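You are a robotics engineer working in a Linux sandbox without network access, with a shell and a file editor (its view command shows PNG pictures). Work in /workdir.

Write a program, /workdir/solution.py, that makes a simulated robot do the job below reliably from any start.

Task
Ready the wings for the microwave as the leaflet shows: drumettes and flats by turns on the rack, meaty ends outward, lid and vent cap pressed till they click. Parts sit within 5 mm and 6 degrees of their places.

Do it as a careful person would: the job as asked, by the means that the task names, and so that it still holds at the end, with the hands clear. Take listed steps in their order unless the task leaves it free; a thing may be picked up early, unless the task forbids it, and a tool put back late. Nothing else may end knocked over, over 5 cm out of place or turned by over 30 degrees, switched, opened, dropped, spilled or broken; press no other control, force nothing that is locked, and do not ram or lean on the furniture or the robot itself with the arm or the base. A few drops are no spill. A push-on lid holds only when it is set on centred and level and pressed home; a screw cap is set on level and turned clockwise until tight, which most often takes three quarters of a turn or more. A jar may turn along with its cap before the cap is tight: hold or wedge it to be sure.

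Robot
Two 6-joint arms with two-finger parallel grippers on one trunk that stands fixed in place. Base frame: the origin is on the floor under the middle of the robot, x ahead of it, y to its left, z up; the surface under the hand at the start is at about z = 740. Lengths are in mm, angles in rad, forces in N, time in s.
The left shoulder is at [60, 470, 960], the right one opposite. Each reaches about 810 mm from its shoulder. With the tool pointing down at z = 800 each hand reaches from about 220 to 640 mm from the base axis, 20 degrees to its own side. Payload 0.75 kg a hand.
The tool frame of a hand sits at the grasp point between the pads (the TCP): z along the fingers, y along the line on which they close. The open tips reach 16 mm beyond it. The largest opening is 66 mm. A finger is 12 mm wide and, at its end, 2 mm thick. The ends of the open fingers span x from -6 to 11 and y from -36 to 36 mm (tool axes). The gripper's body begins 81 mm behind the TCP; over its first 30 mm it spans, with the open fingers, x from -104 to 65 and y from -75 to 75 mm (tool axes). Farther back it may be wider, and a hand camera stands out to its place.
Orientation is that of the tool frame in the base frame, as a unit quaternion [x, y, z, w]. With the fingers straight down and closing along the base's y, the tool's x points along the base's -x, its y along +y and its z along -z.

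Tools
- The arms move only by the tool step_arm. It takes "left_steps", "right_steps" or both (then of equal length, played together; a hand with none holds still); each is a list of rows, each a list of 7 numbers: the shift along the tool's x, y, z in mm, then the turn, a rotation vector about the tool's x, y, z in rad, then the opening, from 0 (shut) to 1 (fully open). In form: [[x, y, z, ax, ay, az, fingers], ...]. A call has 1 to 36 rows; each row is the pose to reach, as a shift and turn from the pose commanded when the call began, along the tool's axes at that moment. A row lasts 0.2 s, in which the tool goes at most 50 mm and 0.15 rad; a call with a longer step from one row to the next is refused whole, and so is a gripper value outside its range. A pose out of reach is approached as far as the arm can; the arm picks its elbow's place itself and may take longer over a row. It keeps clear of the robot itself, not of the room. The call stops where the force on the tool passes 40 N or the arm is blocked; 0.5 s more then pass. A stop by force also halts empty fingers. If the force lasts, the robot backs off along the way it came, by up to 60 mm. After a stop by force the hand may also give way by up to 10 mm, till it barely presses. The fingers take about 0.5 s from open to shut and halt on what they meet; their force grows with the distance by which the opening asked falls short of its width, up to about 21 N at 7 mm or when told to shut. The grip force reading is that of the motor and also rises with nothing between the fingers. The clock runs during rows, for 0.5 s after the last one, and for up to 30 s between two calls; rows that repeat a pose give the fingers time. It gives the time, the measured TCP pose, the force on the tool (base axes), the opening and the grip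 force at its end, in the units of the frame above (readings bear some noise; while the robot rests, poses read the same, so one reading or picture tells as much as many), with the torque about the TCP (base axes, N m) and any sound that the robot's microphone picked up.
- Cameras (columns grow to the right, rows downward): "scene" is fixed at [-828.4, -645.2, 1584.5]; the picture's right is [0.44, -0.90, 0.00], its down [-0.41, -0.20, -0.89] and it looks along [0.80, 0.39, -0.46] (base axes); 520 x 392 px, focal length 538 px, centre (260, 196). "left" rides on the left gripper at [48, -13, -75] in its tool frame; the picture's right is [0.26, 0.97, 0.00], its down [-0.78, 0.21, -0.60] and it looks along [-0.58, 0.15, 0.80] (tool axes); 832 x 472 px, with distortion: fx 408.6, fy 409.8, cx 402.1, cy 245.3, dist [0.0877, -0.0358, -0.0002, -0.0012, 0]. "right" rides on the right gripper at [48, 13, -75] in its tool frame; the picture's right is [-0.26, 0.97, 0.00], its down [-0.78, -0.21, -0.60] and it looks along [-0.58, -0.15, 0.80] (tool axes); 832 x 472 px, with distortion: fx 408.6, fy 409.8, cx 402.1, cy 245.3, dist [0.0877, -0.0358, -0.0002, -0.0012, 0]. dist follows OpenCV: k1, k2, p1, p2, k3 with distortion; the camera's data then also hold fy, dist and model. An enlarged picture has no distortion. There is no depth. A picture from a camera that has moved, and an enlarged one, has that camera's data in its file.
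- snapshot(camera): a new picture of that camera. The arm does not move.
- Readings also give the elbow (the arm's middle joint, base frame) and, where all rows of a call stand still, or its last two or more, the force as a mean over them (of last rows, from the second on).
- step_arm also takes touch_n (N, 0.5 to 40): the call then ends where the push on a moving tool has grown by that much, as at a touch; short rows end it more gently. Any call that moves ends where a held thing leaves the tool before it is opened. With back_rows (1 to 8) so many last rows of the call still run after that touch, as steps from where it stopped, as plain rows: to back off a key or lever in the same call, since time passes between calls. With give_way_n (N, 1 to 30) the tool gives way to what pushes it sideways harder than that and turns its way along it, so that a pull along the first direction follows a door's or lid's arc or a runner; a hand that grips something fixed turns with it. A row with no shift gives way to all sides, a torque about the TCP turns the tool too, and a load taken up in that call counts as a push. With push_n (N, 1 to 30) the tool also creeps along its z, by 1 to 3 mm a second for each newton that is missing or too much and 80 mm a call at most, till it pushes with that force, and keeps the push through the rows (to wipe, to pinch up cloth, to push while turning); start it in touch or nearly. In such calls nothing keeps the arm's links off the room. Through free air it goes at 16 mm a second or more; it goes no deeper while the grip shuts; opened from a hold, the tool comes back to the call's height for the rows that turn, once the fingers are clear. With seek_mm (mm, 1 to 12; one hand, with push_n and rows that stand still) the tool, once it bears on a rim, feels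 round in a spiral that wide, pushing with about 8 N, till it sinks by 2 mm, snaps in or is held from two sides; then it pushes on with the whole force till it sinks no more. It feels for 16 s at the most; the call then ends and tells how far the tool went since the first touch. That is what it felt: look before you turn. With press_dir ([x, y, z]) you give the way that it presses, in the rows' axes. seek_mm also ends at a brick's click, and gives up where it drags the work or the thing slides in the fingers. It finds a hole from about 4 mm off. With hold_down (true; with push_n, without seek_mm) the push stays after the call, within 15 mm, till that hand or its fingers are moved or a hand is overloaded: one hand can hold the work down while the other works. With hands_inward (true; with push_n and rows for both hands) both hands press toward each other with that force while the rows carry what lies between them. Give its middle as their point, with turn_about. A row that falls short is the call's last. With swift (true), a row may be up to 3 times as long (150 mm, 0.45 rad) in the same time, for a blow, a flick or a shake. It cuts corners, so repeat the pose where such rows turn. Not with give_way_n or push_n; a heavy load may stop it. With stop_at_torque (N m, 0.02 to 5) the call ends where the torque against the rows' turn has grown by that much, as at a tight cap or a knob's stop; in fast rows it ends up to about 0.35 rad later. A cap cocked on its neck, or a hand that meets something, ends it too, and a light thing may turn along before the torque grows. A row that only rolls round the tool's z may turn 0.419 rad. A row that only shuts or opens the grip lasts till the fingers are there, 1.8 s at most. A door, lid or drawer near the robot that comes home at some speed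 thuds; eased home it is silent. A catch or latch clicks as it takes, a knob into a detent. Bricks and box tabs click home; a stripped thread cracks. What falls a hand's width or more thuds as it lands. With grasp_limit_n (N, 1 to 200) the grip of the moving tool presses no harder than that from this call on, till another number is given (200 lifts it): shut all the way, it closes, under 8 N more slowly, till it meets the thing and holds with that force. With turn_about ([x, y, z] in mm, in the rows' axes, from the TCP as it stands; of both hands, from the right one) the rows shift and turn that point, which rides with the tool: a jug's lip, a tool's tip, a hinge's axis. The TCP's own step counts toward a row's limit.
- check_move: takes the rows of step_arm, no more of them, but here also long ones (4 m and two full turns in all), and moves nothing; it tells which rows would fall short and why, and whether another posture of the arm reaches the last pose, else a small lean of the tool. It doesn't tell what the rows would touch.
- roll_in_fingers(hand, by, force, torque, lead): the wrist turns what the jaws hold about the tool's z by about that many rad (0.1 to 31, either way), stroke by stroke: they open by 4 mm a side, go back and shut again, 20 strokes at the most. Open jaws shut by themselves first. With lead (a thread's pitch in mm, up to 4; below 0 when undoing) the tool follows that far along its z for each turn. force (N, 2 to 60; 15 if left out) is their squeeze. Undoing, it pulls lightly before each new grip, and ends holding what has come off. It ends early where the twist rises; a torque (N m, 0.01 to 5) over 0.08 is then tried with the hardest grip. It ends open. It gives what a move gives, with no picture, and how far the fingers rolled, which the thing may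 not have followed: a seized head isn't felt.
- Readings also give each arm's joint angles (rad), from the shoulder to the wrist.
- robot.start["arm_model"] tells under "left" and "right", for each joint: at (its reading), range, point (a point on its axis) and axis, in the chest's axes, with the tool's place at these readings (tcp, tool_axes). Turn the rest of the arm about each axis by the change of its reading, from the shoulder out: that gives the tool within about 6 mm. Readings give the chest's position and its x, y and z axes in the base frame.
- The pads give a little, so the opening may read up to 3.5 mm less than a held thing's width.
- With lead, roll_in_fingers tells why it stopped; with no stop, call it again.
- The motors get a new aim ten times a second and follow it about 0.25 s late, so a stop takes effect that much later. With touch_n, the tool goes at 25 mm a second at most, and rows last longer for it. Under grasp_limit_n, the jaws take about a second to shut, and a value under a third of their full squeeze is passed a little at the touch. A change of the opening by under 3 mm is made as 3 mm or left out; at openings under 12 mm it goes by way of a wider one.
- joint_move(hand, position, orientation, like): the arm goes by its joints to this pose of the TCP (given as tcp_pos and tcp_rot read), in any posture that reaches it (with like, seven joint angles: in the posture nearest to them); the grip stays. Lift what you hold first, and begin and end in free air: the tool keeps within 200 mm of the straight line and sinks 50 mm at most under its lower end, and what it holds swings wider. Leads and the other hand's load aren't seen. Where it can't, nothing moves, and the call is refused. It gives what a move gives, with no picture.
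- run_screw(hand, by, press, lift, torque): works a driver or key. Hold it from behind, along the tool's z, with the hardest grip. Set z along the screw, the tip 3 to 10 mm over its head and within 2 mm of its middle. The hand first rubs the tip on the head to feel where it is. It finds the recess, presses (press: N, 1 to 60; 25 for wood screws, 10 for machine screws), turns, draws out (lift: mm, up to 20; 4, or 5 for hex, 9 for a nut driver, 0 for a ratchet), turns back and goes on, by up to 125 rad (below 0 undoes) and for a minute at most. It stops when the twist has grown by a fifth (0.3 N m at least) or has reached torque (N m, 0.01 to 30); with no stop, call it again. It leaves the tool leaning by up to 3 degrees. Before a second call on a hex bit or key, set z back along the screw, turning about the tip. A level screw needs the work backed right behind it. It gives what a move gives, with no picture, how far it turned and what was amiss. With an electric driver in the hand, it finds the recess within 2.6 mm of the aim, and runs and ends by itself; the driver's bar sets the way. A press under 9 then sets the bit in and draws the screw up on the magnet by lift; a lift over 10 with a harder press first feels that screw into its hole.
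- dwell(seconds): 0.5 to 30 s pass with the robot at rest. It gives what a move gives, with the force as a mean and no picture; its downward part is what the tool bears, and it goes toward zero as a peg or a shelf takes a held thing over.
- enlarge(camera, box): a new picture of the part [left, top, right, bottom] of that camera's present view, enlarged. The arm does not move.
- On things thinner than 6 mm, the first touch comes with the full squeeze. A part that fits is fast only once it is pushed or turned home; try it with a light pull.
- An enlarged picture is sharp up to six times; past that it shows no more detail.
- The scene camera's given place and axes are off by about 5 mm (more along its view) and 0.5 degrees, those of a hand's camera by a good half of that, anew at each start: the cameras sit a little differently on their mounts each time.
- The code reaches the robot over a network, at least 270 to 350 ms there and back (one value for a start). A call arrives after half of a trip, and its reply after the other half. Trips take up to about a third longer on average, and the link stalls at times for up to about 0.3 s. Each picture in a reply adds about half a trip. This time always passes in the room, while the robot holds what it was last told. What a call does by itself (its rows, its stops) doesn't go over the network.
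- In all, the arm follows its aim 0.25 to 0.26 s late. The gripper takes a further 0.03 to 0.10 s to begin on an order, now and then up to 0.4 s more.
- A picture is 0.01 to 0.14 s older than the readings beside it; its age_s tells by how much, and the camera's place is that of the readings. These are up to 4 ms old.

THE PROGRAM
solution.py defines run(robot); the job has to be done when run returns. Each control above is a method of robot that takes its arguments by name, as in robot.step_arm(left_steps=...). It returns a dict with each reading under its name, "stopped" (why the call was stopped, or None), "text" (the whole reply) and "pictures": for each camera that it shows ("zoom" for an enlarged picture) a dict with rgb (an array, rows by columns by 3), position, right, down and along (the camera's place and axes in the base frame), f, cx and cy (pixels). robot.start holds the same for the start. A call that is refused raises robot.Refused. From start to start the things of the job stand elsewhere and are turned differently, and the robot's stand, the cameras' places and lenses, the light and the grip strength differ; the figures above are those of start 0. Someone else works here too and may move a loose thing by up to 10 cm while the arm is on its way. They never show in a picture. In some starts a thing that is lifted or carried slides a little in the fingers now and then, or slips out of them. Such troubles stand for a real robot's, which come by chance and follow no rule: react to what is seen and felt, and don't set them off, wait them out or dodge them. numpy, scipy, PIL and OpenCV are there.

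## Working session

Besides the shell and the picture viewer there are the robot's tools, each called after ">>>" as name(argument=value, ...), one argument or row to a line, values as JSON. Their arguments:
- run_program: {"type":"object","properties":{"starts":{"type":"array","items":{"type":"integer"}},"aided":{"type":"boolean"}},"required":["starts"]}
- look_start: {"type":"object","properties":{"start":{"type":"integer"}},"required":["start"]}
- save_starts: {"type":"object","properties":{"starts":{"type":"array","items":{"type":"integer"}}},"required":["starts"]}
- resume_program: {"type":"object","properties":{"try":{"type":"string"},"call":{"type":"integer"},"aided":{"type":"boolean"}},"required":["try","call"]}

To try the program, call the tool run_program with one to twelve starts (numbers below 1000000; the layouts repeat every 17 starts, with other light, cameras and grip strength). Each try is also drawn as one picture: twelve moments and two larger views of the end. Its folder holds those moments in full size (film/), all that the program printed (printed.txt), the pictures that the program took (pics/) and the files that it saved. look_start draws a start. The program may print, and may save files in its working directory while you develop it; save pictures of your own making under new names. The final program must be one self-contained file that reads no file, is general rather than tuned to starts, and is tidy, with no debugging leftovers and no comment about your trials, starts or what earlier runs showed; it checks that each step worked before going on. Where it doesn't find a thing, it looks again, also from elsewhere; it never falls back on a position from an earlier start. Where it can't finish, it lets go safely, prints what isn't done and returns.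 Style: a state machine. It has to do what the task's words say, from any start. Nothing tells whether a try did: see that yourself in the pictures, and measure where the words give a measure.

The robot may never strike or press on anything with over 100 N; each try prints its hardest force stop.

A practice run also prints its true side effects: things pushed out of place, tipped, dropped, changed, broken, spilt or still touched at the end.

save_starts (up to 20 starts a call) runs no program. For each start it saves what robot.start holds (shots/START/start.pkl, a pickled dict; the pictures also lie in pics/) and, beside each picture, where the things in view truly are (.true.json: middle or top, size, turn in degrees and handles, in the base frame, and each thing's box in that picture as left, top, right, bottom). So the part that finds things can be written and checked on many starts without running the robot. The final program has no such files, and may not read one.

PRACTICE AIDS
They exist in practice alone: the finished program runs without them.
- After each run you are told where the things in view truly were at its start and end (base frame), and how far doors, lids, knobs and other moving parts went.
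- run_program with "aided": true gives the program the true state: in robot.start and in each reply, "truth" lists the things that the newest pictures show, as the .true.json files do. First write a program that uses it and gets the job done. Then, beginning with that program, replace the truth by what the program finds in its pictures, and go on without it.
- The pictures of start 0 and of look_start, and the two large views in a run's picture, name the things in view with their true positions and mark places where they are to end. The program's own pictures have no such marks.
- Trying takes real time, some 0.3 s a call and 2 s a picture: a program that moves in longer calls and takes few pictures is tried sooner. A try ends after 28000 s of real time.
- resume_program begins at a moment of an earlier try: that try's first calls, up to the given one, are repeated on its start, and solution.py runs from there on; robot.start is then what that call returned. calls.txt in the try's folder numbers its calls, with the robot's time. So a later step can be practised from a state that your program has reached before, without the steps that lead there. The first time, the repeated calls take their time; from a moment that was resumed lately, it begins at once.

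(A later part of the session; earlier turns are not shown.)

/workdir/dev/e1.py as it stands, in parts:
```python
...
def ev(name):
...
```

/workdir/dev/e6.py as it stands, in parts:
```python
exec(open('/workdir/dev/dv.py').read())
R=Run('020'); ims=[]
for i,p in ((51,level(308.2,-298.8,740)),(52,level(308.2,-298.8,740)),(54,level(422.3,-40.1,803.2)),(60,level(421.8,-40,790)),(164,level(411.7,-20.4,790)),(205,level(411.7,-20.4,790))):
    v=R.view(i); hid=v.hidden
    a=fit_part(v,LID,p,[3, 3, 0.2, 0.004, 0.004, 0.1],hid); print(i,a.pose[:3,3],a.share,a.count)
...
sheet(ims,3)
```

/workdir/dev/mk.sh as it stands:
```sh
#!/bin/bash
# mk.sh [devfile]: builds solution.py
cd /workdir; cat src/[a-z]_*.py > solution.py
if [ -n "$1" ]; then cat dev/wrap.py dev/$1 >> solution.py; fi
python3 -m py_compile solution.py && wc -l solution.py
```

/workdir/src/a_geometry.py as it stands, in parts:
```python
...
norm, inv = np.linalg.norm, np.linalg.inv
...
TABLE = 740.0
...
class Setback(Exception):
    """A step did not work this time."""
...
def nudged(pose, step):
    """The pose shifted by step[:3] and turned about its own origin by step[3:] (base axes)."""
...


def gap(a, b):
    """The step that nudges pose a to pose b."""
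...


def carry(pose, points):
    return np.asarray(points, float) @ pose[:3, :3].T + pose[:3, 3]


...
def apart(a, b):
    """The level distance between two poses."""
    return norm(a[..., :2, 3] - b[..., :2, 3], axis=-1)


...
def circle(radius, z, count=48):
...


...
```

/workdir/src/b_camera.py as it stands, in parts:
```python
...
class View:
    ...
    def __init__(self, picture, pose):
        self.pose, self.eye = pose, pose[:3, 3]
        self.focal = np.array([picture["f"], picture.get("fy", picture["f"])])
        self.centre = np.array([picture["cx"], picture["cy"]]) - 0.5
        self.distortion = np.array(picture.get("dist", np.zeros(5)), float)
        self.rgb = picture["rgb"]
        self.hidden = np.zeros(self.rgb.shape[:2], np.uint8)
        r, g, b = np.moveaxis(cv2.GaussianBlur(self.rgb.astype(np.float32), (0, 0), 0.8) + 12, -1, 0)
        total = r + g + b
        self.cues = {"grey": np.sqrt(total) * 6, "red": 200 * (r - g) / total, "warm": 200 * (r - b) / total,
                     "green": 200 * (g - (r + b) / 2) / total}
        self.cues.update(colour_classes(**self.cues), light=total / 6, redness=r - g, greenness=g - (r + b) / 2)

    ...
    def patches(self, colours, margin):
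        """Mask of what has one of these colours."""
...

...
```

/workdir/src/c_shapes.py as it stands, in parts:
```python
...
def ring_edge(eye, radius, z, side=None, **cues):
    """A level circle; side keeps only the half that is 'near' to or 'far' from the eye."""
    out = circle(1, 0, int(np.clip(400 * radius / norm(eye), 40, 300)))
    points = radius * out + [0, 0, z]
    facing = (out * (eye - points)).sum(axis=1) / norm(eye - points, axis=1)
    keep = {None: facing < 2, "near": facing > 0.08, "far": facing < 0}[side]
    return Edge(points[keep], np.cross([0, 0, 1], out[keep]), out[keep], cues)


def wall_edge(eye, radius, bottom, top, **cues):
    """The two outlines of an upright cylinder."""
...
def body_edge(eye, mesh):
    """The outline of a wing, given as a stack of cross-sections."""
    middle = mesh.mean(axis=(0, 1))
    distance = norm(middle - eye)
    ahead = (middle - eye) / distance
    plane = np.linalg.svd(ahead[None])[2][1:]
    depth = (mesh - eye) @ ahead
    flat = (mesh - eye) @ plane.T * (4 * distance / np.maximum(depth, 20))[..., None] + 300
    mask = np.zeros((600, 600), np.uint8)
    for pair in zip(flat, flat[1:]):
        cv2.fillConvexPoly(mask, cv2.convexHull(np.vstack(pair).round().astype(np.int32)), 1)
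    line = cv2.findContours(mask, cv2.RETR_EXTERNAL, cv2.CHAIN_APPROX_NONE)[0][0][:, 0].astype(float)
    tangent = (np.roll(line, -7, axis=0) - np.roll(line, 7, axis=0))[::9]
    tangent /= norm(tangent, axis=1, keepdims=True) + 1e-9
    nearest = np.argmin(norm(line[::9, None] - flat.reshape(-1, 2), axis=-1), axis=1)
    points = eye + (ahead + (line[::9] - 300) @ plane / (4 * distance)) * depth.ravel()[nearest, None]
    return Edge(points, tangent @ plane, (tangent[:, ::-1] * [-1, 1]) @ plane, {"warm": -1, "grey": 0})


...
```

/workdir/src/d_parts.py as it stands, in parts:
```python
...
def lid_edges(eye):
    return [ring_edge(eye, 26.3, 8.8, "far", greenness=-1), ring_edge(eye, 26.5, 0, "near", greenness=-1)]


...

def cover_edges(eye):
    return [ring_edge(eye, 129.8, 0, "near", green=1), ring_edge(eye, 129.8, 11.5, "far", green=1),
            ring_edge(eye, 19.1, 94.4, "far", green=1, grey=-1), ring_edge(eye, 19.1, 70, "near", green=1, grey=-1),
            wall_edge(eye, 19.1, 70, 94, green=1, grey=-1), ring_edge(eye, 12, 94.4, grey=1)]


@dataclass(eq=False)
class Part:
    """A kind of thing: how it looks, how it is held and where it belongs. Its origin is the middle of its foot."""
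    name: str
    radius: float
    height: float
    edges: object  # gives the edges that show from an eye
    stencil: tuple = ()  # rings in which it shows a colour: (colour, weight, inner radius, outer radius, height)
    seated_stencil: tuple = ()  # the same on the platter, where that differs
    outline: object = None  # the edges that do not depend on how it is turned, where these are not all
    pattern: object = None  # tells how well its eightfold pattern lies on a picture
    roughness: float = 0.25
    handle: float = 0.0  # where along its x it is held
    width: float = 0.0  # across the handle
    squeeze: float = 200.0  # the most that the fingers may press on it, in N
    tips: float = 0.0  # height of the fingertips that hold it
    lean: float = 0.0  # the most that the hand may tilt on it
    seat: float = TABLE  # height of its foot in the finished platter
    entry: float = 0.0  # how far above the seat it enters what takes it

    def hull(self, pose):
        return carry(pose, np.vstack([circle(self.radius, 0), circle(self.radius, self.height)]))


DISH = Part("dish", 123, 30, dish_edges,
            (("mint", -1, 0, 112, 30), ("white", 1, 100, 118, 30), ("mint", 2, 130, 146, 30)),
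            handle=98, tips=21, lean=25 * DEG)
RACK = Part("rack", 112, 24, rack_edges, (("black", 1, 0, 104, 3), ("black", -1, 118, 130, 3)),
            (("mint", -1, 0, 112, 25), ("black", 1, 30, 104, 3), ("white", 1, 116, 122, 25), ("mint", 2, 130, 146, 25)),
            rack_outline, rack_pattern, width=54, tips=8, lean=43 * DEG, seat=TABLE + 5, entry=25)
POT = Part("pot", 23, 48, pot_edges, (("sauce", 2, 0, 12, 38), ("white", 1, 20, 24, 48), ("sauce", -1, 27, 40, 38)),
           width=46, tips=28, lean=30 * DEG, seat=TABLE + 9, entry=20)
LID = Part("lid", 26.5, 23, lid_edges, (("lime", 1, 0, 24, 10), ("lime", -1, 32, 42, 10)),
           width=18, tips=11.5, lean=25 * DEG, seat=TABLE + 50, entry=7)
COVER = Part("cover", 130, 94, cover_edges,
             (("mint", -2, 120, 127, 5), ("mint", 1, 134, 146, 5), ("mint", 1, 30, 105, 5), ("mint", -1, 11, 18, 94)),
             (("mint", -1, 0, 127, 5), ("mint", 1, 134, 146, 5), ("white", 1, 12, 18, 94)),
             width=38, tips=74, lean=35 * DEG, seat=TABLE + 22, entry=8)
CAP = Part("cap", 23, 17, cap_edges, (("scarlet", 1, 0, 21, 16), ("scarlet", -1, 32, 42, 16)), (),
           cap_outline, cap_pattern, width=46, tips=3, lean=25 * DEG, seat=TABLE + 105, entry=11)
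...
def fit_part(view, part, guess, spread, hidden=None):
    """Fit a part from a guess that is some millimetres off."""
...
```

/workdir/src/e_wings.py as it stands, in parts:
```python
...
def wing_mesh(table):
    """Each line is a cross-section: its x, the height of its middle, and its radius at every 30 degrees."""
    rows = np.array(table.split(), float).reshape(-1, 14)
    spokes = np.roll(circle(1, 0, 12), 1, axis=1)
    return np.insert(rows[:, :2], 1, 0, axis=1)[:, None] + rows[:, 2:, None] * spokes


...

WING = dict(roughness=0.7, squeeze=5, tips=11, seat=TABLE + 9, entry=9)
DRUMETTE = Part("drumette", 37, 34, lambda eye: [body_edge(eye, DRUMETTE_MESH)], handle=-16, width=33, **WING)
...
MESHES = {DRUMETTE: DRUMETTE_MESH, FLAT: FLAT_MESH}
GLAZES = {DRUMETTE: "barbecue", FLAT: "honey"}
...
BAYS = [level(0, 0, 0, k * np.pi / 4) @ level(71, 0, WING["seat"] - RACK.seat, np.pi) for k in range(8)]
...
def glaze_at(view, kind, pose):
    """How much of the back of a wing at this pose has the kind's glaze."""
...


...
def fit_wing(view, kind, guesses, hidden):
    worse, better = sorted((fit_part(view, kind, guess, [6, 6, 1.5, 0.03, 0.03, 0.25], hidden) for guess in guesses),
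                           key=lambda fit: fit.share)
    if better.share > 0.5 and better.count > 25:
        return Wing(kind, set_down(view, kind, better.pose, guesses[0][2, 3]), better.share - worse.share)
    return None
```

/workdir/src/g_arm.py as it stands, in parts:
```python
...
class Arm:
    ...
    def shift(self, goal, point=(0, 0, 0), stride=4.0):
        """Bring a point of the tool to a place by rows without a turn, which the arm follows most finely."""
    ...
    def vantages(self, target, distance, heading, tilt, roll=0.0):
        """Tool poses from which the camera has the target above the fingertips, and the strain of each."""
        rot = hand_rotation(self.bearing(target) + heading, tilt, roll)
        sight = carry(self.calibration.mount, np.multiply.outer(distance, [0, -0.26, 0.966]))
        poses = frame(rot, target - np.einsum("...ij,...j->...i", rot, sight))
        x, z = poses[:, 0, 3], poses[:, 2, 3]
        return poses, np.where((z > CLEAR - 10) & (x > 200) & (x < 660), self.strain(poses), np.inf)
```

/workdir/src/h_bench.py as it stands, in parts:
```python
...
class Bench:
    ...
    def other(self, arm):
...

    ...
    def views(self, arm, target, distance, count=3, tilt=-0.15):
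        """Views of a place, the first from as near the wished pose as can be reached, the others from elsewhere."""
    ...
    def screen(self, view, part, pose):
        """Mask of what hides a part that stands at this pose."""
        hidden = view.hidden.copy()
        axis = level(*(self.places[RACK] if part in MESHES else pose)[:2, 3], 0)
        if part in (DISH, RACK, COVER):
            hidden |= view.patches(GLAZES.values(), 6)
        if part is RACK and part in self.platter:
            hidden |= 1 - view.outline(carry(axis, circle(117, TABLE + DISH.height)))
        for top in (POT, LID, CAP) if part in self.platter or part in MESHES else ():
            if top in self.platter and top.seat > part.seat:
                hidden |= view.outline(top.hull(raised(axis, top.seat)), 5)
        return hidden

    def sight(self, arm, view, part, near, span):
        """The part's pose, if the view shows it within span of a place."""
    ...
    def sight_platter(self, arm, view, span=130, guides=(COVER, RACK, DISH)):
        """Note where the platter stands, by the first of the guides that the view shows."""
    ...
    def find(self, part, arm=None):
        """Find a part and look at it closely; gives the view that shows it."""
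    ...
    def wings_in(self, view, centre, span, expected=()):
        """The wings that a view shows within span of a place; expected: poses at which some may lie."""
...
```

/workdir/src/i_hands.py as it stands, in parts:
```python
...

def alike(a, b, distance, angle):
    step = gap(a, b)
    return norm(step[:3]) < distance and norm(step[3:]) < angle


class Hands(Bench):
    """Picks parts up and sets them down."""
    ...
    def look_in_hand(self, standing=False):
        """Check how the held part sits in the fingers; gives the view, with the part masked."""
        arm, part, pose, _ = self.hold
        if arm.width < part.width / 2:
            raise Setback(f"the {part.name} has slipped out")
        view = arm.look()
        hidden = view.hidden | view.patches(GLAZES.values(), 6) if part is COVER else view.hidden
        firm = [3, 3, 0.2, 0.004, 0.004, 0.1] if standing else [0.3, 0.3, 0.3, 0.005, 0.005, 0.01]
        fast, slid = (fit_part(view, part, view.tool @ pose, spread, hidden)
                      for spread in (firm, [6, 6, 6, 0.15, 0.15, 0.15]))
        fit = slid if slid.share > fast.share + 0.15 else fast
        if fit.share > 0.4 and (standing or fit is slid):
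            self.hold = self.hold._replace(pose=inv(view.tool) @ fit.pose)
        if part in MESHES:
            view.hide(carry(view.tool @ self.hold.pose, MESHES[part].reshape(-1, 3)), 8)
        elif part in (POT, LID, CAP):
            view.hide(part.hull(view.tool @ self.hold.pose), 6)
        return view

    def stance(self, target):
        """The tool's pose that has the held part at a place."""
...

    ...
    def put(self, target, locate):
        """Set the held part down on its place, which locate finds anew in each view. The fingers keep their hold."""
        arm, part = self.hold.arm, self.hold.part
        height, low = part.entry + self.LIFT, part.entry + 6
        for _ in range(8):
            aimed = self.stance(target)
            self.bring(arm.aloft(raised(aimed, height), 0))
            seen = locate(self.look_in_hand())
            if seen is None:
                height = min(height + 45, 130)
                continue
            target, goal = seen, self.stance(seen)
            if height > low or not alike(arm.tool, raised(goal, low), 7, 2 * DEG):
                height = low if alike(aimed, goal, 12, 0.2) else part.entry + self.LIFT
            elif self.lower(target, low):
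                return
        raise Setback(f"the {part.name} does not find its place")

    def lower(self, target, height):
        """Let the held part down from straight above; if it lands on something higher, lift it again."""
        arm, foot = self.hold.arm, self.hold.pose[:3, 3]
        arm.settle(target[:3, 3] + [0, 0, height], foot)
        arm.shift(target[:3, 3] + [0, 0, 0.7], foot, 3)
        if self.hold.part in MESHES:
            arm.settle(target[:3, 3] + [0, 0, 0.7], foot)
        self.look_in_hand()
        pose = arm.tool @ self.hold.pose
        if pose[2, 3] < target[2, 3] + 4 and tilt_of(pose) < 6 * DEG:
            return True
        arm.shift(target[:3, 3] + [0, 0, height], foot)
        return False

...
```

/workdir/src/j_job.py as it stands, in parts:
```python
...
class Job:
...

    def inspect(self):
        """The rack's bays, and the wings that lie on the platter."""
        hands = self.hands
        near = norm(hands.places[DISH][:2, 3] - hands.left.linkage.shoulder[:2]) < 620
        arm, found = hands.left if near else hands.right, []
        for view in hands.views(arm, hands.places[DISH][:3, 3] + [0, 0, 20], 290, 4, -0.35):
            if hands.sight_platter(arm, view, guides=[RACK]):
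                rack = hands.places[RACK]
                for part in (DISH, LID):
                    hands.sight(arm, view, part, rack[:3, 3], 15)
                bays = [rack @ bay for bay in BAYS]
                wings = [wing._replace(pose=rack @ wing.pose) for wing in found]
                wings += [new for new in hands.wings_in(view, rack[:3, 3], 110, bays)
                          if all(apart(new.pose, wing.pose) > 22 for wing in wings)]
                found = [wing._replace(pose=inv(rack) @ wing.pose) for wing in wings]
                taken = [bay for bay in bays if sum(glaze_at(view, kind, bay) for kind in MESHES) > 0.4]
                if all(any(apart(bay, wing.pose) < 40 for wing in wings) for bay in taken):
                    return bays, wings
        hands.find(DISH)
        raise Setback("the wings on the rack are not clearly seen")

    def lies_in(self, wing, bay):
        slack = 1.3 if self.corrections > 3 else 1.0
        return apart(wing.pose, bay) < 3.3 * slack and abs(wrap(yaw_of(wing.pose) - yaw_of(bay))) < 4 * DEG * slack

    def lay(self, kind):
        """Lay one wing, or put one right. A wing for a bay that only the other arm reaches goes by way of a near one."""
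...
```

View /tmp/a.png

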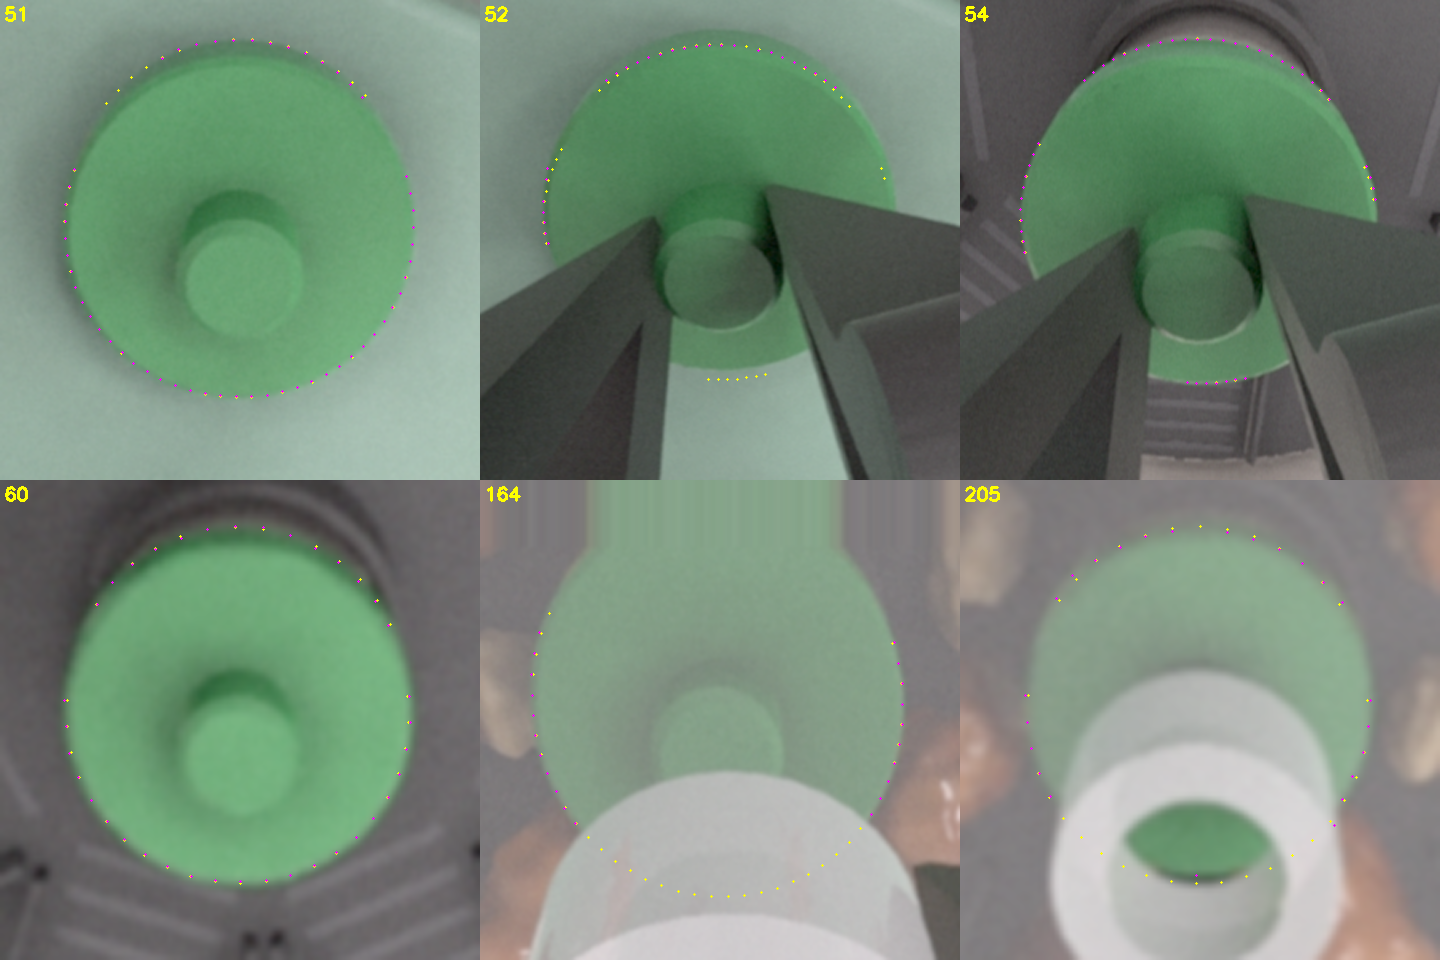

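```bash
cd /workdir; cat > dev/ed.py <<'E'
def sub(p,*pairs):
    p='/workdir/'+p; s=open(p).read()
    for a,b in zip(pairs[::2],pairs[1::2]):
        assert s.count(a)==1,(p,a,s.count(a))
        s=s.replace(a,b)
    open(p,'w').write(s)
def between(p,a,b,new):
    p='/workdir/'+p; s=open(p).read(); i=s.index(a); j=s.index(b,i) if b else len(s)
    open(p,'w').write(s[:i]+new+s[j:])
E
python3 - <<'E'
exec(open('/workdir/dev/ed.py').read())
between('src/d_parts.py','def cover_edges','@dataclass','''def cover_edges(eye):
    rims = [ring_edge(eye, radius, z, side, greenness=1, light=-1)
            for radius, z, side in ((129.5, 0, "near"), (129.3, 11.2, "far"), (107, 66, "far"))]
    return rims + [ring_edge(eye, 18.9, 94.4, "far", light=-1), ring_edge(eye, 18.9, 69, "near", light=-1),
                   wall_edge(eye, 18.9, 69, 94, light=-1), ring_edge(eye, 11.9, 94.4, "near", light=1)]


''')
sub('src/d_parts.py','ring_edge(eye, 26.5, 0, "near", greenness=-1)]','ring_edge(eye, 26.5, 0, "near", green=-1, greenness=-0.3)]',
'''    def hull(self, pose):
        return carry(pose, np.vstack([circle(self.radius, 0), circle(self.radius, self.height)]))
''','''    solid: tuple = ()  # the rings (radius, height) that bound what is opaque of it, where that is not all

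    def hull(self, pose):
        rings = self.solid or ((self.radius, 0), (self.radius, self.height))
        return carry(pose, np.vstack([circle(*ring) for ring in rings]))
''','''takes it

    solid''','''takes it
    solid''','seat=TABLE + 22, entry=8)','seat=TABLE + 22, entry=8, solid=((19, 69), (19, 94)))',
'seat=TABLE + 50, entry=7)','seat=TABLE + 50, entry=7, solid=((26.5, 0), (26.5, 9), (9, 23)))')
sub('src/h_bench.py','''        for top in (POT, LID, CAP) if part in self.platter or part in MESHES else ():
            if top in self.platter and top.seat > part.seat:
''','''        for top in self.platter if part in self.platter or part in MESHES else ():
            if top.seat + top.height > part.seat + part.height + 5:
''')
sub('src/i_hands.py','''        elif part in (POT, LID, CAP):
''','''        elif part is not RACK:
''','''        hidden = view.hidden | view.patches(GLAZES.values(), 6) if part is COVER else view.hidden
''','','fit_part(view, part, view.tool @ pose, spread, hidden)','fit_part(view, part, view.tool @ pose, spread, view.hidden)',
'''height, low = part.entry + self.LIFT, part.entry + 6''','''height, low = part.entry + self.LIFT, part.entry + 4''',
'''arm.shift(target[:3, 3] + [0, 0, 0.7], foot, 3)''','''arm.shift(target[:3, 3] + [0, 0, 0.7], foot, 2)''')
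sub('src/h_bench.py','if part in (DISH, RACK, COVER):','if part in (DISH, RACK):')
sub('src/b_camera.py','redness=r - g, greenness','redness=r - g, warmth=r - b,\n                         greenness')
sub('src/c_shapes.py','{"warm": -1, "grey": 0}','{"warmth": -0.6, "light": 0}')
sub('src/e_wings.py','rows[:, 2:, None] * spokes','1.025 * rows[:, 2:, None] * spokes','roughness=0.7','roughness=0.8','better.share > 0.5 and','better.share > 0.45 and')
sub('src/g_arm.py','[0, -0.26, 0.966]','[0, -0.2, 0.98]')
s=open('/workdir/src/e_wings.py').read()
open('/workdir/src/e_wings.py','w').write(s+'''

def consensus(sightings):
    """One wing for each cluster of sightings: the mean of those that agree with the surest."""
    wings = []
    for wing in sorted(sightings, key=lambda wing: -wing.sure):
        if all(apart(wing.pose, other.pose) > 22 for other in wings):
            steps = [gap(wing.pose, other.pose) for other in sightings if alike(wing.pose, other.pose, 10, 0.3)]
            wings.append(wing._replace(pose=nudged(wing.pose, np.mean(steps, axis=0))))
    return wings
''')
sub('src/i_hands.py','''def alike(a, b, distance, angle):
    step = gap(a, b)
    return norm(step[:3]) < distance and norm(step[3:]) < angle


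''','')
sub('src/a_geometry.py','def carry(','''def alike(a, b, distance, angle):
    step = gap(a, b)
    return norm(step[:3]) < distance and norm(step[3:]) < angle


def carry(''')
between('src/j_job.py','    def inspect(','    def lies_in','''    def inspect(self):
        """The rack's bays, and the wings that lie on the platter. What seems amiss is seen from three sides."""
        hands = self.hands
        near = norm(hands.places[DISH][:2, 3] - hands.left.linkage.shoulder[:2]) < 620
        arm, sightings, result = hands.left if near else hands.right, [], None
        for count, view in enumerate(hands.views(arm, hands.places[DISH][:3, 3] + [0, 0, 20], 290, 5, -0.35), 1):
            if not hands.sight_platter(arm, view, guides=[RACK]):
                continue
            rack = hands.places[RACK]
            for part in (DISH, LID):
                hands.sight(arm, view, part, rack[:3, 3], 15)
            bays = [rack @ bay for bay in BAYS]
            sightings += [wing._replace(pose=inv(rack) @ wing.pose)
                          for wing in hands.wings_in(view, rack[:3, 3], 110, bays)]
            wings = [wing._replace(pose=rack @ wing.pose) for wing in consensus(sightings)]
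            taken = [bay for bay in bays if sum(glaze_at(view, kind, bay) for kind in MESHES) > 0.4]
            if all(any(apart(bay, wing.pose) < 40 for wing in wings) for bay in taken):
                result = bays, wings
                if count >= 3 or all(any(self.lies_in(wing, bay) for bay in bays) for wing in wings):
                    break
        if result is None:
            hands.find(DISH)
            raise Setback("the wings on the rack are not clearly seen")
        return result

''')
E
cat > dev/e7.py <<'E'
__name__='x'
exec(open('/workdir/dev/e1.py').read()); ev('now')
E
python3 dev/e7.py; sed -i 's/hid=v.hidden$/hid=v.hidden|v.outline(COVER.hull(level(412.8,-19,793.1) if i==164 else level(412.8,-19.5,762)),6)*(i>100)/' dev/e6.py; python3 dev/e6.py; dev/mk.sh z1.py
```

```text
69
now
  drum pan  9 mean [-0.47 -0.58 -0.33  0.1  -0.41  0.74  0.43] sd [0.33 0.46 0.2  0.52 0.62 0.06 0.07] min [0.67 0.32 0.67]
  drum rack 19 mean [ 0.24 -0.05 -0.58  0.55 -0.43  0.73  0.45] sd [0.63 0.52 0.3  0.36 0.28 0.04 0.06] min [0.63 0.35 0.73]
  flat pan  30 mean [-0.07  0.05 -0.48 -0.07 -0.41  0.82  0.34] sd [0.59 0.41 0.3  0.55 0.37 0.06 0.09] min [0.66 0.13 0.87]
  flat rack 11 mean [-0.28  0.27 -0.04  0.46 -0.05  0.66  0.24] sd [0.41 0.6  0.92 0.3  0.28 0.09 0.11] min [0.52 0.09 0.83]
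51 [ 308.24 -298.7   739.99] 0.8103448275862069 47
52 [ 308.56 -299.12  739.97] 0.7555555555555555 34
54 [422.1  -39.78 803.19] 0.8222222222222222 37
60 [421.66 -39.89 790.  ] 0.8918918918918919 33
164 [411.56 -20.47 790.02] 0.55 11
205 [413.22 -19.29 790.01] 0.6842105263157895 13
1608 solution.py
```

```bash
cd /workdir; python3 - <<'E'
exec(open('/workdir/dev/ed.py').read())
sub('src/c_shapes.py','400 * radius / norm(eye), 40, 300','400 * radius / norm(eye), 72, 300')
sub('src/i_hands.py','''            if seen is None:
                height = min(height + 45, 130)
                continue
            target, goal = seen, self.stance(seen)
''','''            if seen is not None:
                target = seen
            elif height > low:
                height = min(height + 45, 130)
                continue
            goal = self.stance(target)
''')
E
python3 dev/e6.py; dev/mk.sh z1.py
```

```text
51 [ 308.24 -298.7   739.99] 0.8181818181818182 54
52 [ 308.56 -299.12  739.97] 0.7555555555555555 34
54 [422.1  -39.78 803.19] 0.8222222222222222 37
60 [421.72 -39.98 790.01] 0.8805970149253731 59
164 [411.64 -20.45 790.12] 0.75 18
205 [413.1  -19.27 790.01] 0.7631578947368421 29
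1610 solution.py
```

>>> run_program(
  starts=[1,8,12,14],
  aided=true,
)

```text
start 1: the program ran to its end; ended at 1711 s after 788 calls; force stops 0; side effects: none; picture: runs/021_start1/film.png
truly, at the start (base frame, mm): round baking dish middle [499.0, -101.0, 755.0], turned 89.0 degrees; crisping rack middle [647.0, 197.0, 752.0], turned -84.0 degrees; barbecue drumette middle [329.0, 309.0, 762.0], turned 0.0 degrees; honey wing flat middle [417.0, 240.0, 760.0], turned -7.0 degrees; barbecue drumette middle [315.0, 118.0, 762.0], turned 174.0 degrees; honey wing flat middle [413.0, 176.0, 760.0], turned -2.0 degrees; barbecue drumette middle [323.0, 246.0, 762.0], turned 179.0 degrees; honey wing flat middle [421.0, 304.0, 760.0], turned -9.0 degrees; barbecue drumette middle [320.0, 182.0, 762.0], turned 1.0 degrees; honey wing flat middle [410.0, 112.0, 760.0], turned 172.0 degrees; sauce pot middle [397.0, -297.0, 764.0], turned -137.0 degrees; splash cover middle [551.0, -533.0, 787.0], turned -106.0 degrees; sauce pot lid middle [317.0, -384.0, 751.0], turned 16.0 degrees; vent cap middle [309.0, -544.0, 748.0], turned 123.0 degrees; wing pan middle [369.0, 211.0, 747.0], turned -94.0 degrees
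truly, at the end (base frame, mm): round baking dish middle [361.0, -62.0, 755.0], turned 88.0 degrees; crisping rack middle [362.0, -60.0, 757.0], turned -84.0 degrees; barbecue drumette middle [368.0, -131.0, 767.0], turned 97.0 degrees; honey wing flat middle [316.0, -116.0, 765.0], turned 50.0 degrees; barbecue drumette middle [356.0, 11.0, 767.0], turned -83.0 degrees; honey wing flat middle [309.0, -17.0, 765.0], turned -38.0 degrees; barbecue drumette middle [293.0, -67.0, 767.0], turned 6.0 degrees; honey wing flat middle [417.0, -106.0, 765.0], turned 142.0 degrees; barbecue drumette middle [433.0, -53.0, 767.0], turned -173.0 degrees; honey wing flat middle [407.0, -6.0, 765.0], turned -129.0 degrees; sauce pot middle [362.0, -61.0, 773.0], turned -136.0 degrees; splash cover middle [361.0, -61.0, 809.0], turned -102.0 degrees; sauce pot lid middle [362.0, -61.0, 802.0], turned 16.0 degrees; vent cap middle [361.0, -61.0, 854.0], turned -24.0 degrees; wing pan middle [369.0, 211.0, 747.0], turned -94.0 degrees
The wings are ready for the microwave.
calls 789 looks 162 clock 1542.6 1711.0

start 8: the program ran to its end; ended at 1934 s after 875 calls; force stops 0; side effects: none; picture: runs/021_start8/film.png
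truly, at the start (base frame, mm): round baking dish middle [592.0, -115.0, 755.0], turned -164.0 degrees; crisping rack middle [734.0, 224.0, 752.0], turned 176.0 degrees; barbecue drumette middle [436.0, 349.0, 762.0], turned 5.0 degrees; honey wing flat middle [530.0, 287.0, 760.0], turned -2.0 degrees; barbecue drumette middle [438.0, 158.0, 762.0], turned 179.0 degrees; honey wing flat middle [531.0, 223.0, 760.0], turned 3.0 degrees; barbecue drumette middle [436.0, 286.0, 762.0], turned -176.0 degrees; honey wing flat middle [529.0, 351.0, 760.0], turned -4.0 degrees; barbecue drumette middle [438.0, 221.0, 762.0], turned 6.0 degrees; honey wing flat middle [533.0, 159.0, 760.0], turned 177.0 degrees; sauce pot middle [384.0, -173.0, 764.0], turned 144.0 degrees; splash cover middle [655.0, -467.0, 787.0], turned 11.0 degrees; sauce pot lid middle [433.0, -375.0, 751.0], turned 41.0 degrees; vent cap middle [410.0, -553.0, 748.0], turned -108.0 degrees; wing pan middle [484.0, 254.0, 747.0], turned -89.0 degrees
truly, at the end (base frame, mm): round baking dish middle [457.0, -51.0, 755.0], turned -167.0 degrees; crisping rack middle [453.0, -51.0, 757.0], turned 172.0 degrees; barbecue drumette middle [444.0, -122.0, 767.0], turned 84.0 degrees; honey wing flat middle [397.0, -92.0, 765.0], turned 38.0 degrees; barbecue drumette middle [463.0, 18.0, 767.0], turned -97.0 degrees; honey wing flat middle [508.0, -8.0, 765.0], turned -141.0 degrees; barbecue drumette middle [383.0, -41.0, 767.0], turned -7.0 degrees; honey wing flat middle [494.0, -109.0, 765.0], turned 128.0 degrees; barbecue drumette middle [522.0, -62.0, 767.0], turned 172.0 degrees; honey wing flat middle [409.0, 6.0, 765.0], turned -52.0 degrees; sauce pot middle [453.0, -51.0, 773.0], turned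 141.0 degrees; splash cover middle [457.0, -52.0, 809.0], turned 10.0 degrees; sauce pot lid middle [453.0, -51.0, 802.0], turned 38.0 degrees; vent cap middle [457.0, -52.0, 854.0], turned -53.0 degrees; wing pan middle [484.0, 254.0, 747.0], turned -89.0 degrees
flats on the rack: the flat is no longer where it was
flats on the rack: the left arm stopped: stopped in row 10 (left hand): the held thing left the tool; the commanded pose is now the measured one
The wings are ready for the microwave.
calls 876 looks 185 clock 1785.6 1934.1

start 12: the program ran to its end; ended at 1928 s after 882 calls; force stops 0; side effects: none; picture: runs/021_start12/film.png
truly, at the start (base frame, mm): round baking dish middle [554.0, -233.0, 755.0], turned 99.0 degrees; crisping rack middle [675.0, 158.0, 752.0], turned -94.0 degrees; barbecue drumette middle [344.0, 255.0, 762.0], turned 7.0 degrees; honey wing flat middle [440.0, 196.0, 760.0], turned 0.0 degrees; barbecue drumette middle [352.0, 64.0, 762.0], turned -179.0 degrees; honey wing flat middle [443.0, 132.0, 760.0], turned 5.0 degrees; barbecue drumette middle [346.0, 192.0, 762.0], turned -174.0 degrees; honey wing flat middle [437.0, 260.0, 760.0], turned -2.0 degrees; barbecue drumette middle [350.0, 127.0, 762.0], turned 8.0 degrees; honey wing flat middle [447.0, 68.0, 760.0], turned 179.0 degrees; sauce pot middle [360.0, -260.0, 764.0], turned -39.0 degrees; splash cover middle [551.0, -572.0, 787.0], turned -97.0 degrees; sauce pot lid middle [354.0, -448.0, 751.0], turned 69.0 degrees; vent cap middle [339.0, -542.0, 748.0], turned 136.0 degrees; wing pan middle [395.0, 162.0, 747.0], turned -87.0 degrees
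truly, at the end (base frame, mm): round baking dish middle [409.0, -110.0, 755.0], turned 98.0 degrees; crisping rack middle [410.0, -112.0, 757.0], turned -126.0 degrees; barbecue drumette middle [353.0, -71.0, 767.0], turned -36.0 degrees; honey wing flat middle [481.0, -102.0, 765.0], turned -171.0 degrees; barbecue drumette middle [467.0, -156.0, 767.0], turned 145.0 degrees; honey wing flat middle [339.0, -123.0, 765.0], turned 8.0 degrees; barbecue drumette middle [452.0, -54.0, 767.0], turned -126.0 degrees; honey wing flat middle [421.0, -183.0, 765.0], turned 99.0 degrees; barbecue drumette middle [365.0, -171.0, 767.0], turned 55.0 degrees; honey wing flat middle [401.0, -41.0, 765.0], turned -83.0 degrees; sauce pot middle [410.0, -112.0, 773.0], turned -38.0 degrees; splash cover middle [410.0, -110.0, 809.0], turned -98.0 degrees; sauce pot lid middle [410.0, -112.0, 802.0], turned 69.0 degrees; vent cap middle [410.0, -110.0, 854.0], turned 136.0 degrees; wing pan middle [395.0, 162.0, 747.0], turned -87.0 degrees
The wings are ready for the microwave.
calls 883 looks 187 clock 1778.2 1927.4

start 14: the program ran to its end; ended at 972 s after 473 calls; force stops 0; side effects: cook drum3 is still touched; cook drum4 is still touched; picture: runs/021_start14/film.png
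truly, at the start (base frame, mm): round baking dish middle [525.0, -129.0, 755.0], turned -73.0 degrees; crisping rack middle [694.0, 221.0, 752.0], turned -71.0 degrees; barbecue drumette middle [365.0, 302.0, 762.0], turned 8.0 degrees; honey wing flat middle [462.0, 245.0, 760.0], turned 1.0 degrees; barbecue drumette middle [377.0, 111.0, 762.0], turned -178.0 degrees; honey wing flat middle [466.0, 181.0, 760.0], turned 6.0 degrees; barbecue drumette middle [368.0, 239.0, 762.0], turned -173.0 degrees; honey wing flat middle [458.0, 309.0, 760.0], turned -1.0 degrees; barbecue drumette middle [374.0, 175.0, 762.0], turned 9.0 degrees; honey wing flat middle [472.0, 117.0, 760.0], turned 180.0 degrees; sauce pot middle [319.0, -87.0, 764.0], turned 138.0 degrees; splash cover middle [593.0, -450.0, 787.0], turned 175.0 degrees; sauce pot lid middle [347.0, -419.0, 751.0], turned -34.0 degrees; vent cap middle [405.0, -591.0, 748.0], turned 165.0 degrees; wing pan middle [418.0, 210.0, 747.0], turned -86.0 degrees
truly, at the end (base frame, mm): round baking dish middle [416.0, -63.0, 755.0], turned -74.0 degrees; crisping rack middle [418.0, -60.0, 757.0], turned -107.0 degrees; barbecue drumette middle [365.0, 302.0, 762.0], turned 8.0 degrees; honey wing flat middle [462.0, 245.0, 760.0], turned 1.0 degrees; barbecue drumette middle [377.0, 111.0, 762.0], turned -178.0 degrees; honey wing flat middle [466.0, 181.0, 760.0], turned 6.0 degrees; barbecue drumette middle [484.0, -79.0, 795.0], turned 173.0 degrees; honey wing flat middle [458.0, 309.0, 760.0], turned -1.0 degrees; barbecue drumette middle [495.0, -77.0, 766.0], turned 164.0 degrees; honey wing flat middle [472.0, 117.0, 760.0], turned 180.0 degrees; sauce pot middle [417.0, -60.0, 773.0], turned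 138.0 degrees; splash cover middle [593.0, -450.0, 787.0], turned 175.0 degrees; sauce pot lid middle [417.0, -60.0, 802.0], turned 90.0 degrees; vent cap middle [405.0, -591.0, 748.0], turned 165.0 degrees; wing pan middle [418.0, 210.0, 747.0], turned -86.0 degrees; leaflet middle [909.0, -223.0, 873.0], turned -84.0 degrees
drumettes on the rack: the drumette does not find its place
drumettes on the rack: the place for the drumette is out of reach
drumettes on the rack: the place for the drumette is out of reach
drumettes on the rack: the place for the drumette is out of reach
drumettes on the rack: the place for the drumette is out of reach
drumettes on the rack: the place for the drumette is out of reach
drumettes on the rack: the place for the drumette is out of reach
standing clear: the place for the drumette is out of reach
standing clear: the place for the drumette is out of reach
standing clear: the place for the drumette is out of reach
Not done: drumettes on the rack, flats on the rack, cover on the dish, vent cap clicked on
calls 474 looks 102 clock 895.8 972.3
```

```bash
cd /workdir; grep -n "STATE\|SETBACK\|lowered\|!!\|dragged" runs/021_start14/trace.txt | cut -c1-200 | head -40; awk '/STATE drum/{f=1} f' runs/021_start14/trace.txt | grep -v "sight left \(lid\)" | cut -c1-170 | head -120
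```

```text
1:0 L-1 STATE looking round cpu 1
28:70 L20 STATE dish in reach cpu 7
33:95 L25 dragged right [-35.  70.]
38:126 L30 dragged left [-10.  10.]
42:152 L36 STATE rack in the dish cpu 9
55:184 L44  lowered True [  0.73   2.15  -0.84   0.13   0.03 -16.54] q [-0.88  1.26  0.71 -0.09  0.58  0.19] F [-11.4, 13.1, 3.6]
58:193 L45 STATE sauce pot in the hub cpu 12
69:220 L51  lowered True [ 0.21  0.15  0.98  0.09 -0.03 -2.37] q [ 0.76  1.16  0.71  0.01  1.12 -0.31] F [2.2, 2.1, 2.4]
72:227 L52 STATE lid clicked on cpu 14
83:255 L58  lowered True [  1.11  -0.43   2.33   1.76  -0.34 122.2 ] q [ 0.77  1.14  0.68 -0.02  1.18 -0.07] F [1.5, 1.9, 2.8]
84:256 L58   !! heard: snap
88:264 L59 STATE dish in reach cpu 16
93:290 L64 dragged right [-80.   0.]
97:314 L70 STATE drumettes on the rack cpu 18
116:349 L77  lowered True [ 0.85 -1.95  0.24  0.31  0.44 -0.42] q [-0.96  1.12  0.85 -0.01  1.16  0.15] F [-7.0, 10.2, 2.8]
118:352 L77 STATE drumettes on the rack cpu 21
132:387 L83  lowered True [ 0.88  1.24  1.5  -0.43  0.59 -0.7 ] q [ 0.74  1.28  0.53 -0.1   1.33  1.01] F [8.9, 7.9, -0.8]
134:390 L83 STATE drumettes on the rack cpu 23
153:424 L90  lowered True [-0.34  0.22  0.85  0.48  0.48  0.06] q [-0.97  1.12  0.85  0.01  1.17  0.12] F [-4.9, 9.2, 2.4]
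155:427 L90 STATE drumettes on the rack cpu 25
180:464 L101 SETBACK the drumette does not find its place
314 L70 STATE drumettes on the rack cpu 18
317 L71   sight right rack [416.8 -58.1 745. ] err [0.8 1.9 0. ] yaw 0.5 tilt 0.0/0 0.85/493
317 L71   sight right dish [417.2 -60.7 740. ] err [1.2 2.3 0. ] yaw -20.1 tilt 0.0/0 0.99/85
317 L71   sight right lid [416.3 -57.7 790. ] err [1.3 2.3 0. ] yaw -11.9 tilt 0.0/0 0.88/56
322 L72   wing drumette [378.3 113.8 744. ] err [1.3 2.8 0. ] yaw -1.1 tilt 0.0/0 sure 0.57
322 L72   wing drumette [376.1 176.4 744. ] err [2.1 1.4 0. ] yaw -0.7 tilt 0.0/0 sure 0.43
322 L72   wing flat [460.4 310.6 744. ] err [2.4 1.6 0. ] yaw -1.2 tilt 0.0/0 sure 0.44
322 L72   wing flat [464.6 246.9 744. ] err [2.6 1.9 0. ] yaw -0.6 tilt 0.0/0 sure 0.33
322 L72   wing flat [468.7 183.2 744. ] err [2.7 2.2 0. ] yaw -1.0 tilt 0.0/0 sure 0.37
322 L72   wing flat [473.  119.2 744. ] err [1.  2.2 0. ] yaw -0.5 tilt 0.0/0 sure 0.27
326 L73   wing drumette [375.8 176.4 744. ] err [1.8 1.4 0. ] yaw -0.8 tilt 0.0/0 sure 0.51
326 L73 approach left drumette tool [362. 174. 771.] lean 0 q [-0.79  0.76  1.6   0.01  0.78 -0.91]
329 L73  reached [-0.09  0.26  1.07 -0.65 -0.51  0.28]
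332 L74   held drumette [-14.8  -0.1  27.3] [376.3 176.9 743.9] err [ 2.3  2.9 -0.1] yaw -1.2 tilt 0.0/0 0.71/37 0.70/37 w 33.2
337 L75   held drumette [-14.8  -0.1  27.3] [384.8   6.1 782.4] err [ 0.8  2.1 -0.6] yaw -0.3 tilt 0.3/0 0.83/43 0.63/34 w 33.2
337 L75   sight left dish [415.4 -57.5 740. ] err [-0.6  5.5  0. ] yaw -20.1 tilt 0.0/0 0.67/30
339 L76   held drumette [-14.8  -0.1  27.3] [381.9   7.1 762.4] err [0.9 2.1 0.4] yaw -0.4 tilt 0.3/1 0.79/41 0.75/40 w 33.2
339 L76   sight left dish [414.9 -57.1 740. ] err [-1.1  5.9  0. ] yaw -20.2 tilt 0.0/0 0.64/29
349 L77   held drumette [-14.8  -0.1  27.3] [382.5   6.4 749.2] err [0.5 2.4 0.2] yaw -0.9 tilt 0.5/0 0.69/36 0.78/40 w 32.8
349 L77  lowered True [ 0.85 -1.95  0.24  0.31  0.44 -0.42] q [-0.96  1.12  0.85 -0.01  1.16  0.15] F [-7.0, 10.2, 2.8]
352 L77 MOVED drumette corrections 0
352 L77 STATE drumettes on the rack cpu 21
358 L78   sight right rack [416.9 -57.9 745. ] err [0.9 2.1 0. ] yaw 0.5 tilt 0.0/0 0.83/433
358 L78   sight right dish [417.3 -60.4 740. ] err [1.3 2.6 0. ] yaw -20.2 tilt 0.0/0 0.97/83
358 L78   sight right lid [416.3 -57.5 790. ] err [1.3 2.5 0. ] yaw -11.9 tilt 0.0/0 0.77/51
358 L78   wing drumette [383.3   6.1 749. ] err [1.3 2.1 0. ] yaw -0.2 tilt 0.0/0 sure 0.45
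362 L79   wing drumette [383.    6.6 749. ] err [1.  2.6 0. ] yaw 0.2 tilt 0.0/0 sure 0.62
362 L79 approach right drumette tool [375.  22. 777.] lean 5 q [ 0.98  1.24  0.63  0.05  1.27 -1.2 ]
369 L79  reached [-0.59 -0.36  0.07 -0.06 -0.19  0.04]
372 L80   held drumette [19.9 -1.5 26.5] [384.3   5.7 749.1] err [2.3 2.7 0.1] yaw -0.9 tilt 0.0/0 0.79/33 0.81/34 w 32.8
377 L81   held drumette [19.9 -1.5 26.5] [484.7 -80.  782.6] err [ 1.7  3.  -0.4] yaw -0.6 tilt 0.2/0 0.79/33 0.90/38 w 32.8
377 L81   sight right dish [418.  -60.5 740. ] err [2.  2.5 0. ] yaw -20.1 tilt 0.0/0 1.00/39
379 L82   held drumette [19.9 -1.5 26.5] [486.4 -79.8 762.4] err [ 1.4  3.2 -0.6] yaw -0.8 tilt 0.1/0 0.81/34 0.88/37 w 32.8
379 L82   sight right dish [417.6 -60.3 740. ] err [1.6 2.7 0. ] yaw -20.2 tilt 0.0/0 0.92/36
387 L83   held drumette [19.9 -1.5 26.5] [485.8 -78.  750.5] err [ 1.8  3.  -0.5] yaw -1.2 tilt 0.7/1 0.85/35 0.86/36 w 32.8
387 L83  lowered True [ 0.88  1.24  1.5  -0.43  0.59 -0.7 ] q [ 0.74  1.28  0.53 -0.1   1.33  1.01] F [8.9, 7.9, -0.8]
390 L83 MOVED drumette corrections 0
390 L83 STATE drumettes on the rack cpu 23
394 L84   sight right rack [416.9 -58.1 745. ] err [0.9 1.9 0. ] yaw 0.5 tilt 0.0/0 0.82/449
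394 L84   sight right dish [417.3 -60.5 740. ] err [1.3 2.5 0. ] yaw -20.2 tilt 0.0/0 0.95/82
394 L84   sight right lid [416.2 -57.7 790. ] err [1.2 2.3 0. ] yaw -11.9 tilt 0.0/0 0.84/54
394 L84   wing drumette [484.4 -78.1 749. ] err [0.4 3.9 0. ] yaw -0.9 tilt 0.0/0 sure 0.43
399 L85   wing drumette [370.2 241.5 744. ] err [2.2 2.5 0. ] yaw -1.1 tilt 0.0/0 sure 0.51
399 L85   wing flat [460.4 310.9 744. ] err [2.4 1.9 0. ] yaw -0.8 tilt 0.0/0 sure 0.25
399 L85   wing flat [464.3 246.8 744. ] err [2.3 1.8 0. ] yaw -1.2 tilt 0.0/0 sure 0.44
399 L85   wing flat [468.2 183.1 744. ] err [2.2 2.1 0. ] yaw -0.9 tilt 0.0/0 sure 0.35
399 L85   wing flat [472.5 119.  744. ] err [0.5 2.  0. ] yaw -0.7 tilt 0.0/0 sure 0.31
403 L86   wing drumette [371.1 241.8 744. ] err [3.1 2.8 0. ] yaw -1.0 tilt 0.0/0 sure 0.53
403 L86 approach left drumette tool [385. 243. 771.] lean 0 q [-0.62  0.7   1.72  0.01  0.72  2.43]
407 L86  reached [-0.18 -0.6   0.03 -0.07 -0.19  0.3 ]
410 L87   held drumette [-15.6  -0.2  25.5] [369.2 241.5 744. ] err [1.2 3.5 0. ] yaw -0.5 tilt 0.0/0 0.72/36 0.71/36 w 33.2
415 L88   held drumette [-15.6  -0.2  25.5] [385.2   4.7 783.4] err [0.2 2.7 0.4] yaw -1.4 tilt 0.2/1 0.67/34 0.70/35 w 33.2
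415 L88   sight left dish [415.6 -58.4 740. ] err [-0.4  4.6  0. ] yaw -20.3 tilt 0.0/0 0.75/30
417 L89   held drumette [-15.6  -0.2  25.5] [382.8   6.2 761.9] err [-0.2  2.2  0.9] yaw -1.4 tilt 0.1/1 0.75/39 0.70/35 w 33.2
417 L89   sight left dish [414.8 -58.1 740. ] err [-1.2  4.9  0. ] yaw -20.3 tilt 0.0/0 0.80/33
424 L90   held drumette [-15.6  -0.2  25.5] [381.2   7.5 749.9] err [0.2 2.5 0.9] yaw -1.4 tilt 0.7/1 0.71/36 0.80/40 w 33.2
424 L90  lowered True [-0.34  0.22  0.85  0.48  0.48  0.06] q [-0.97  1.12  0.85  0.01  1.17  0.12] F [-4.9, 9.2, 2.4]
427 L90 MOVED drumette corrections 0
427 L90 STATE drumettes on the rack cpu 25
433 L91   sight right rack [416.9 -57.8 745. ] err [0.9 3.2 0. ] yaw 0.5 tilt 0.0/0 0.82/406
433 L91   sight right dish [417.3 -60.2 740. ] err [1.3 2.8 0. ] yaw -20.3 tilt 0.0/0 0.99/86
433 L91   sight right lid [416.2 -57.3 790. ] err [1.2 2.7 0. ] yaw -11.9 tilt 0.0/0 0.85/56
433 L91   wing drumette [382.    7.5 749. ] err [1.  2.5 0. ] yaw 0.1 tilt 0.0/0 sure 0.28
437 L92   wing drumette [382.2   7.8 749. ] err [1.2 2.8 0. ] yaw -0.5 tilt 0.0/0 sure 0.55
437 L92 approach right drumette tool [374.  23. 777.] lean 5 q [ 0.98  1.24  0.62  0.05  1.27 -1.2 ]
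442 L92  reached [-0.47 -0.55  0.31  0.33 -0.04  0.22]
445 L93   held drumette [20.  -1.4 25.4] [383.2   7.9 749.1] err [3.2 2.9 0.1] yaw -0.7 tilt 0.1/0 0.81/34 0.86/37 w 33.2
450 L94   held drumette [20.  -1.4 25.4] [484.8 -79.6 784. ] err [ 0.8  1.4 35. ] yaw -0.8 tilt 0.2/0 0.81/35 0.76/32 w 33.2
450 L94   sight right dish [417.6 -60.6 740. ] err [1.6 2.4 0. ] yaw -20.3 tilt 0.0/0 0.97/38
452 L95   held drumette [22.8 -4.4 18.4] [483.4 -80.4 776. ] err [ 3.4  3.6 14. ] yaw -7.1 tilt 9.0/30 0.33/13 0.60/24 w 30.4
452 L95   sight right dish [417.7 -60.6 740. ] err [1.7 2.4 0. ] yaw -20.3 tilt 0.0/0 0.94/29
454 L96   held drumette [24.  -4.  15.2] [486.6 -76.7 775.1] err [-3.4 -1.7 27.1] yaw 3.2 tilt 7.5/2 0.42/17 0.65/24 w 30.0
454 L96   sight right dish [417.2 -59.9 740. ] err [1.2 3.1 0. ] yaw -20.3 tilt 0.0/0 1.00/22
456 L97   held drumette [24.  -4.  15.2] [489.  -74.8 777. ] err [-3.   0.2 31. ] yaw 0.6 tilt 1.9/8 0.68/26 0.74/26 w 29.6
456 L97   sight right dish [418.2 -60.3 740. ] err [2.2 2.7 0. ] yaw -20.3 tilt 0.0/0 1.00/24
458 L98   held drumette [22.7 -3.3  9.9] [491.  -74.1 782.1] err [-1.   1.9 36.1] yaw 1.3 tilt 8.0/10 0.61/23 0.78/29 w 28.8
458 L98   sight right dish [418.2 -60.6 740. ] err [2.2 2.4 0. ] yaw -20.3 tilt 0.0/0 1.00/23
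460 L99   held drumette [26.2 -5.   8.2] [488.  -74.5 782.4] err [-5.   4.5 36.4] yaw -1.2 tilt 2.3/9 0.38/14 0.63/22 w 28.8
460 L99   sight right dish [417.9 -60.4 740. ] err [1.9 2.6 0. ] yaw -20.3 tilt 0.0/0 1.00/21
462 L100   held drumette [27.3 -4.9  8.3] [488.8 -73.2 781.8] err [ 1.8  6.8 16.8] yaw -2.7 tilt 5.4/25 0.53/19 0.71/25 w 29.2
462 L100   sight right dish [418.2 -60.5 740. ] err [2.2 2.5 0. ] yaw -20.3 tilt 0.0/0 1.00/18
464 L101   held drumette [27.3 -4.9  8.3] [489.8 -72.8 779.4] err [-4.2  5.2 31.4] yaw -1.6 tilt 2.0/0 0.70/26 0.66/23 w 30.0
464 L101   sight right dish [418.1 -60.4 740. ] err [2.1 2.6 0. ] yaw -20.3 tilt 0.0/0 0.95/18
464 L101 SETBACK the drumette does not find its place
```

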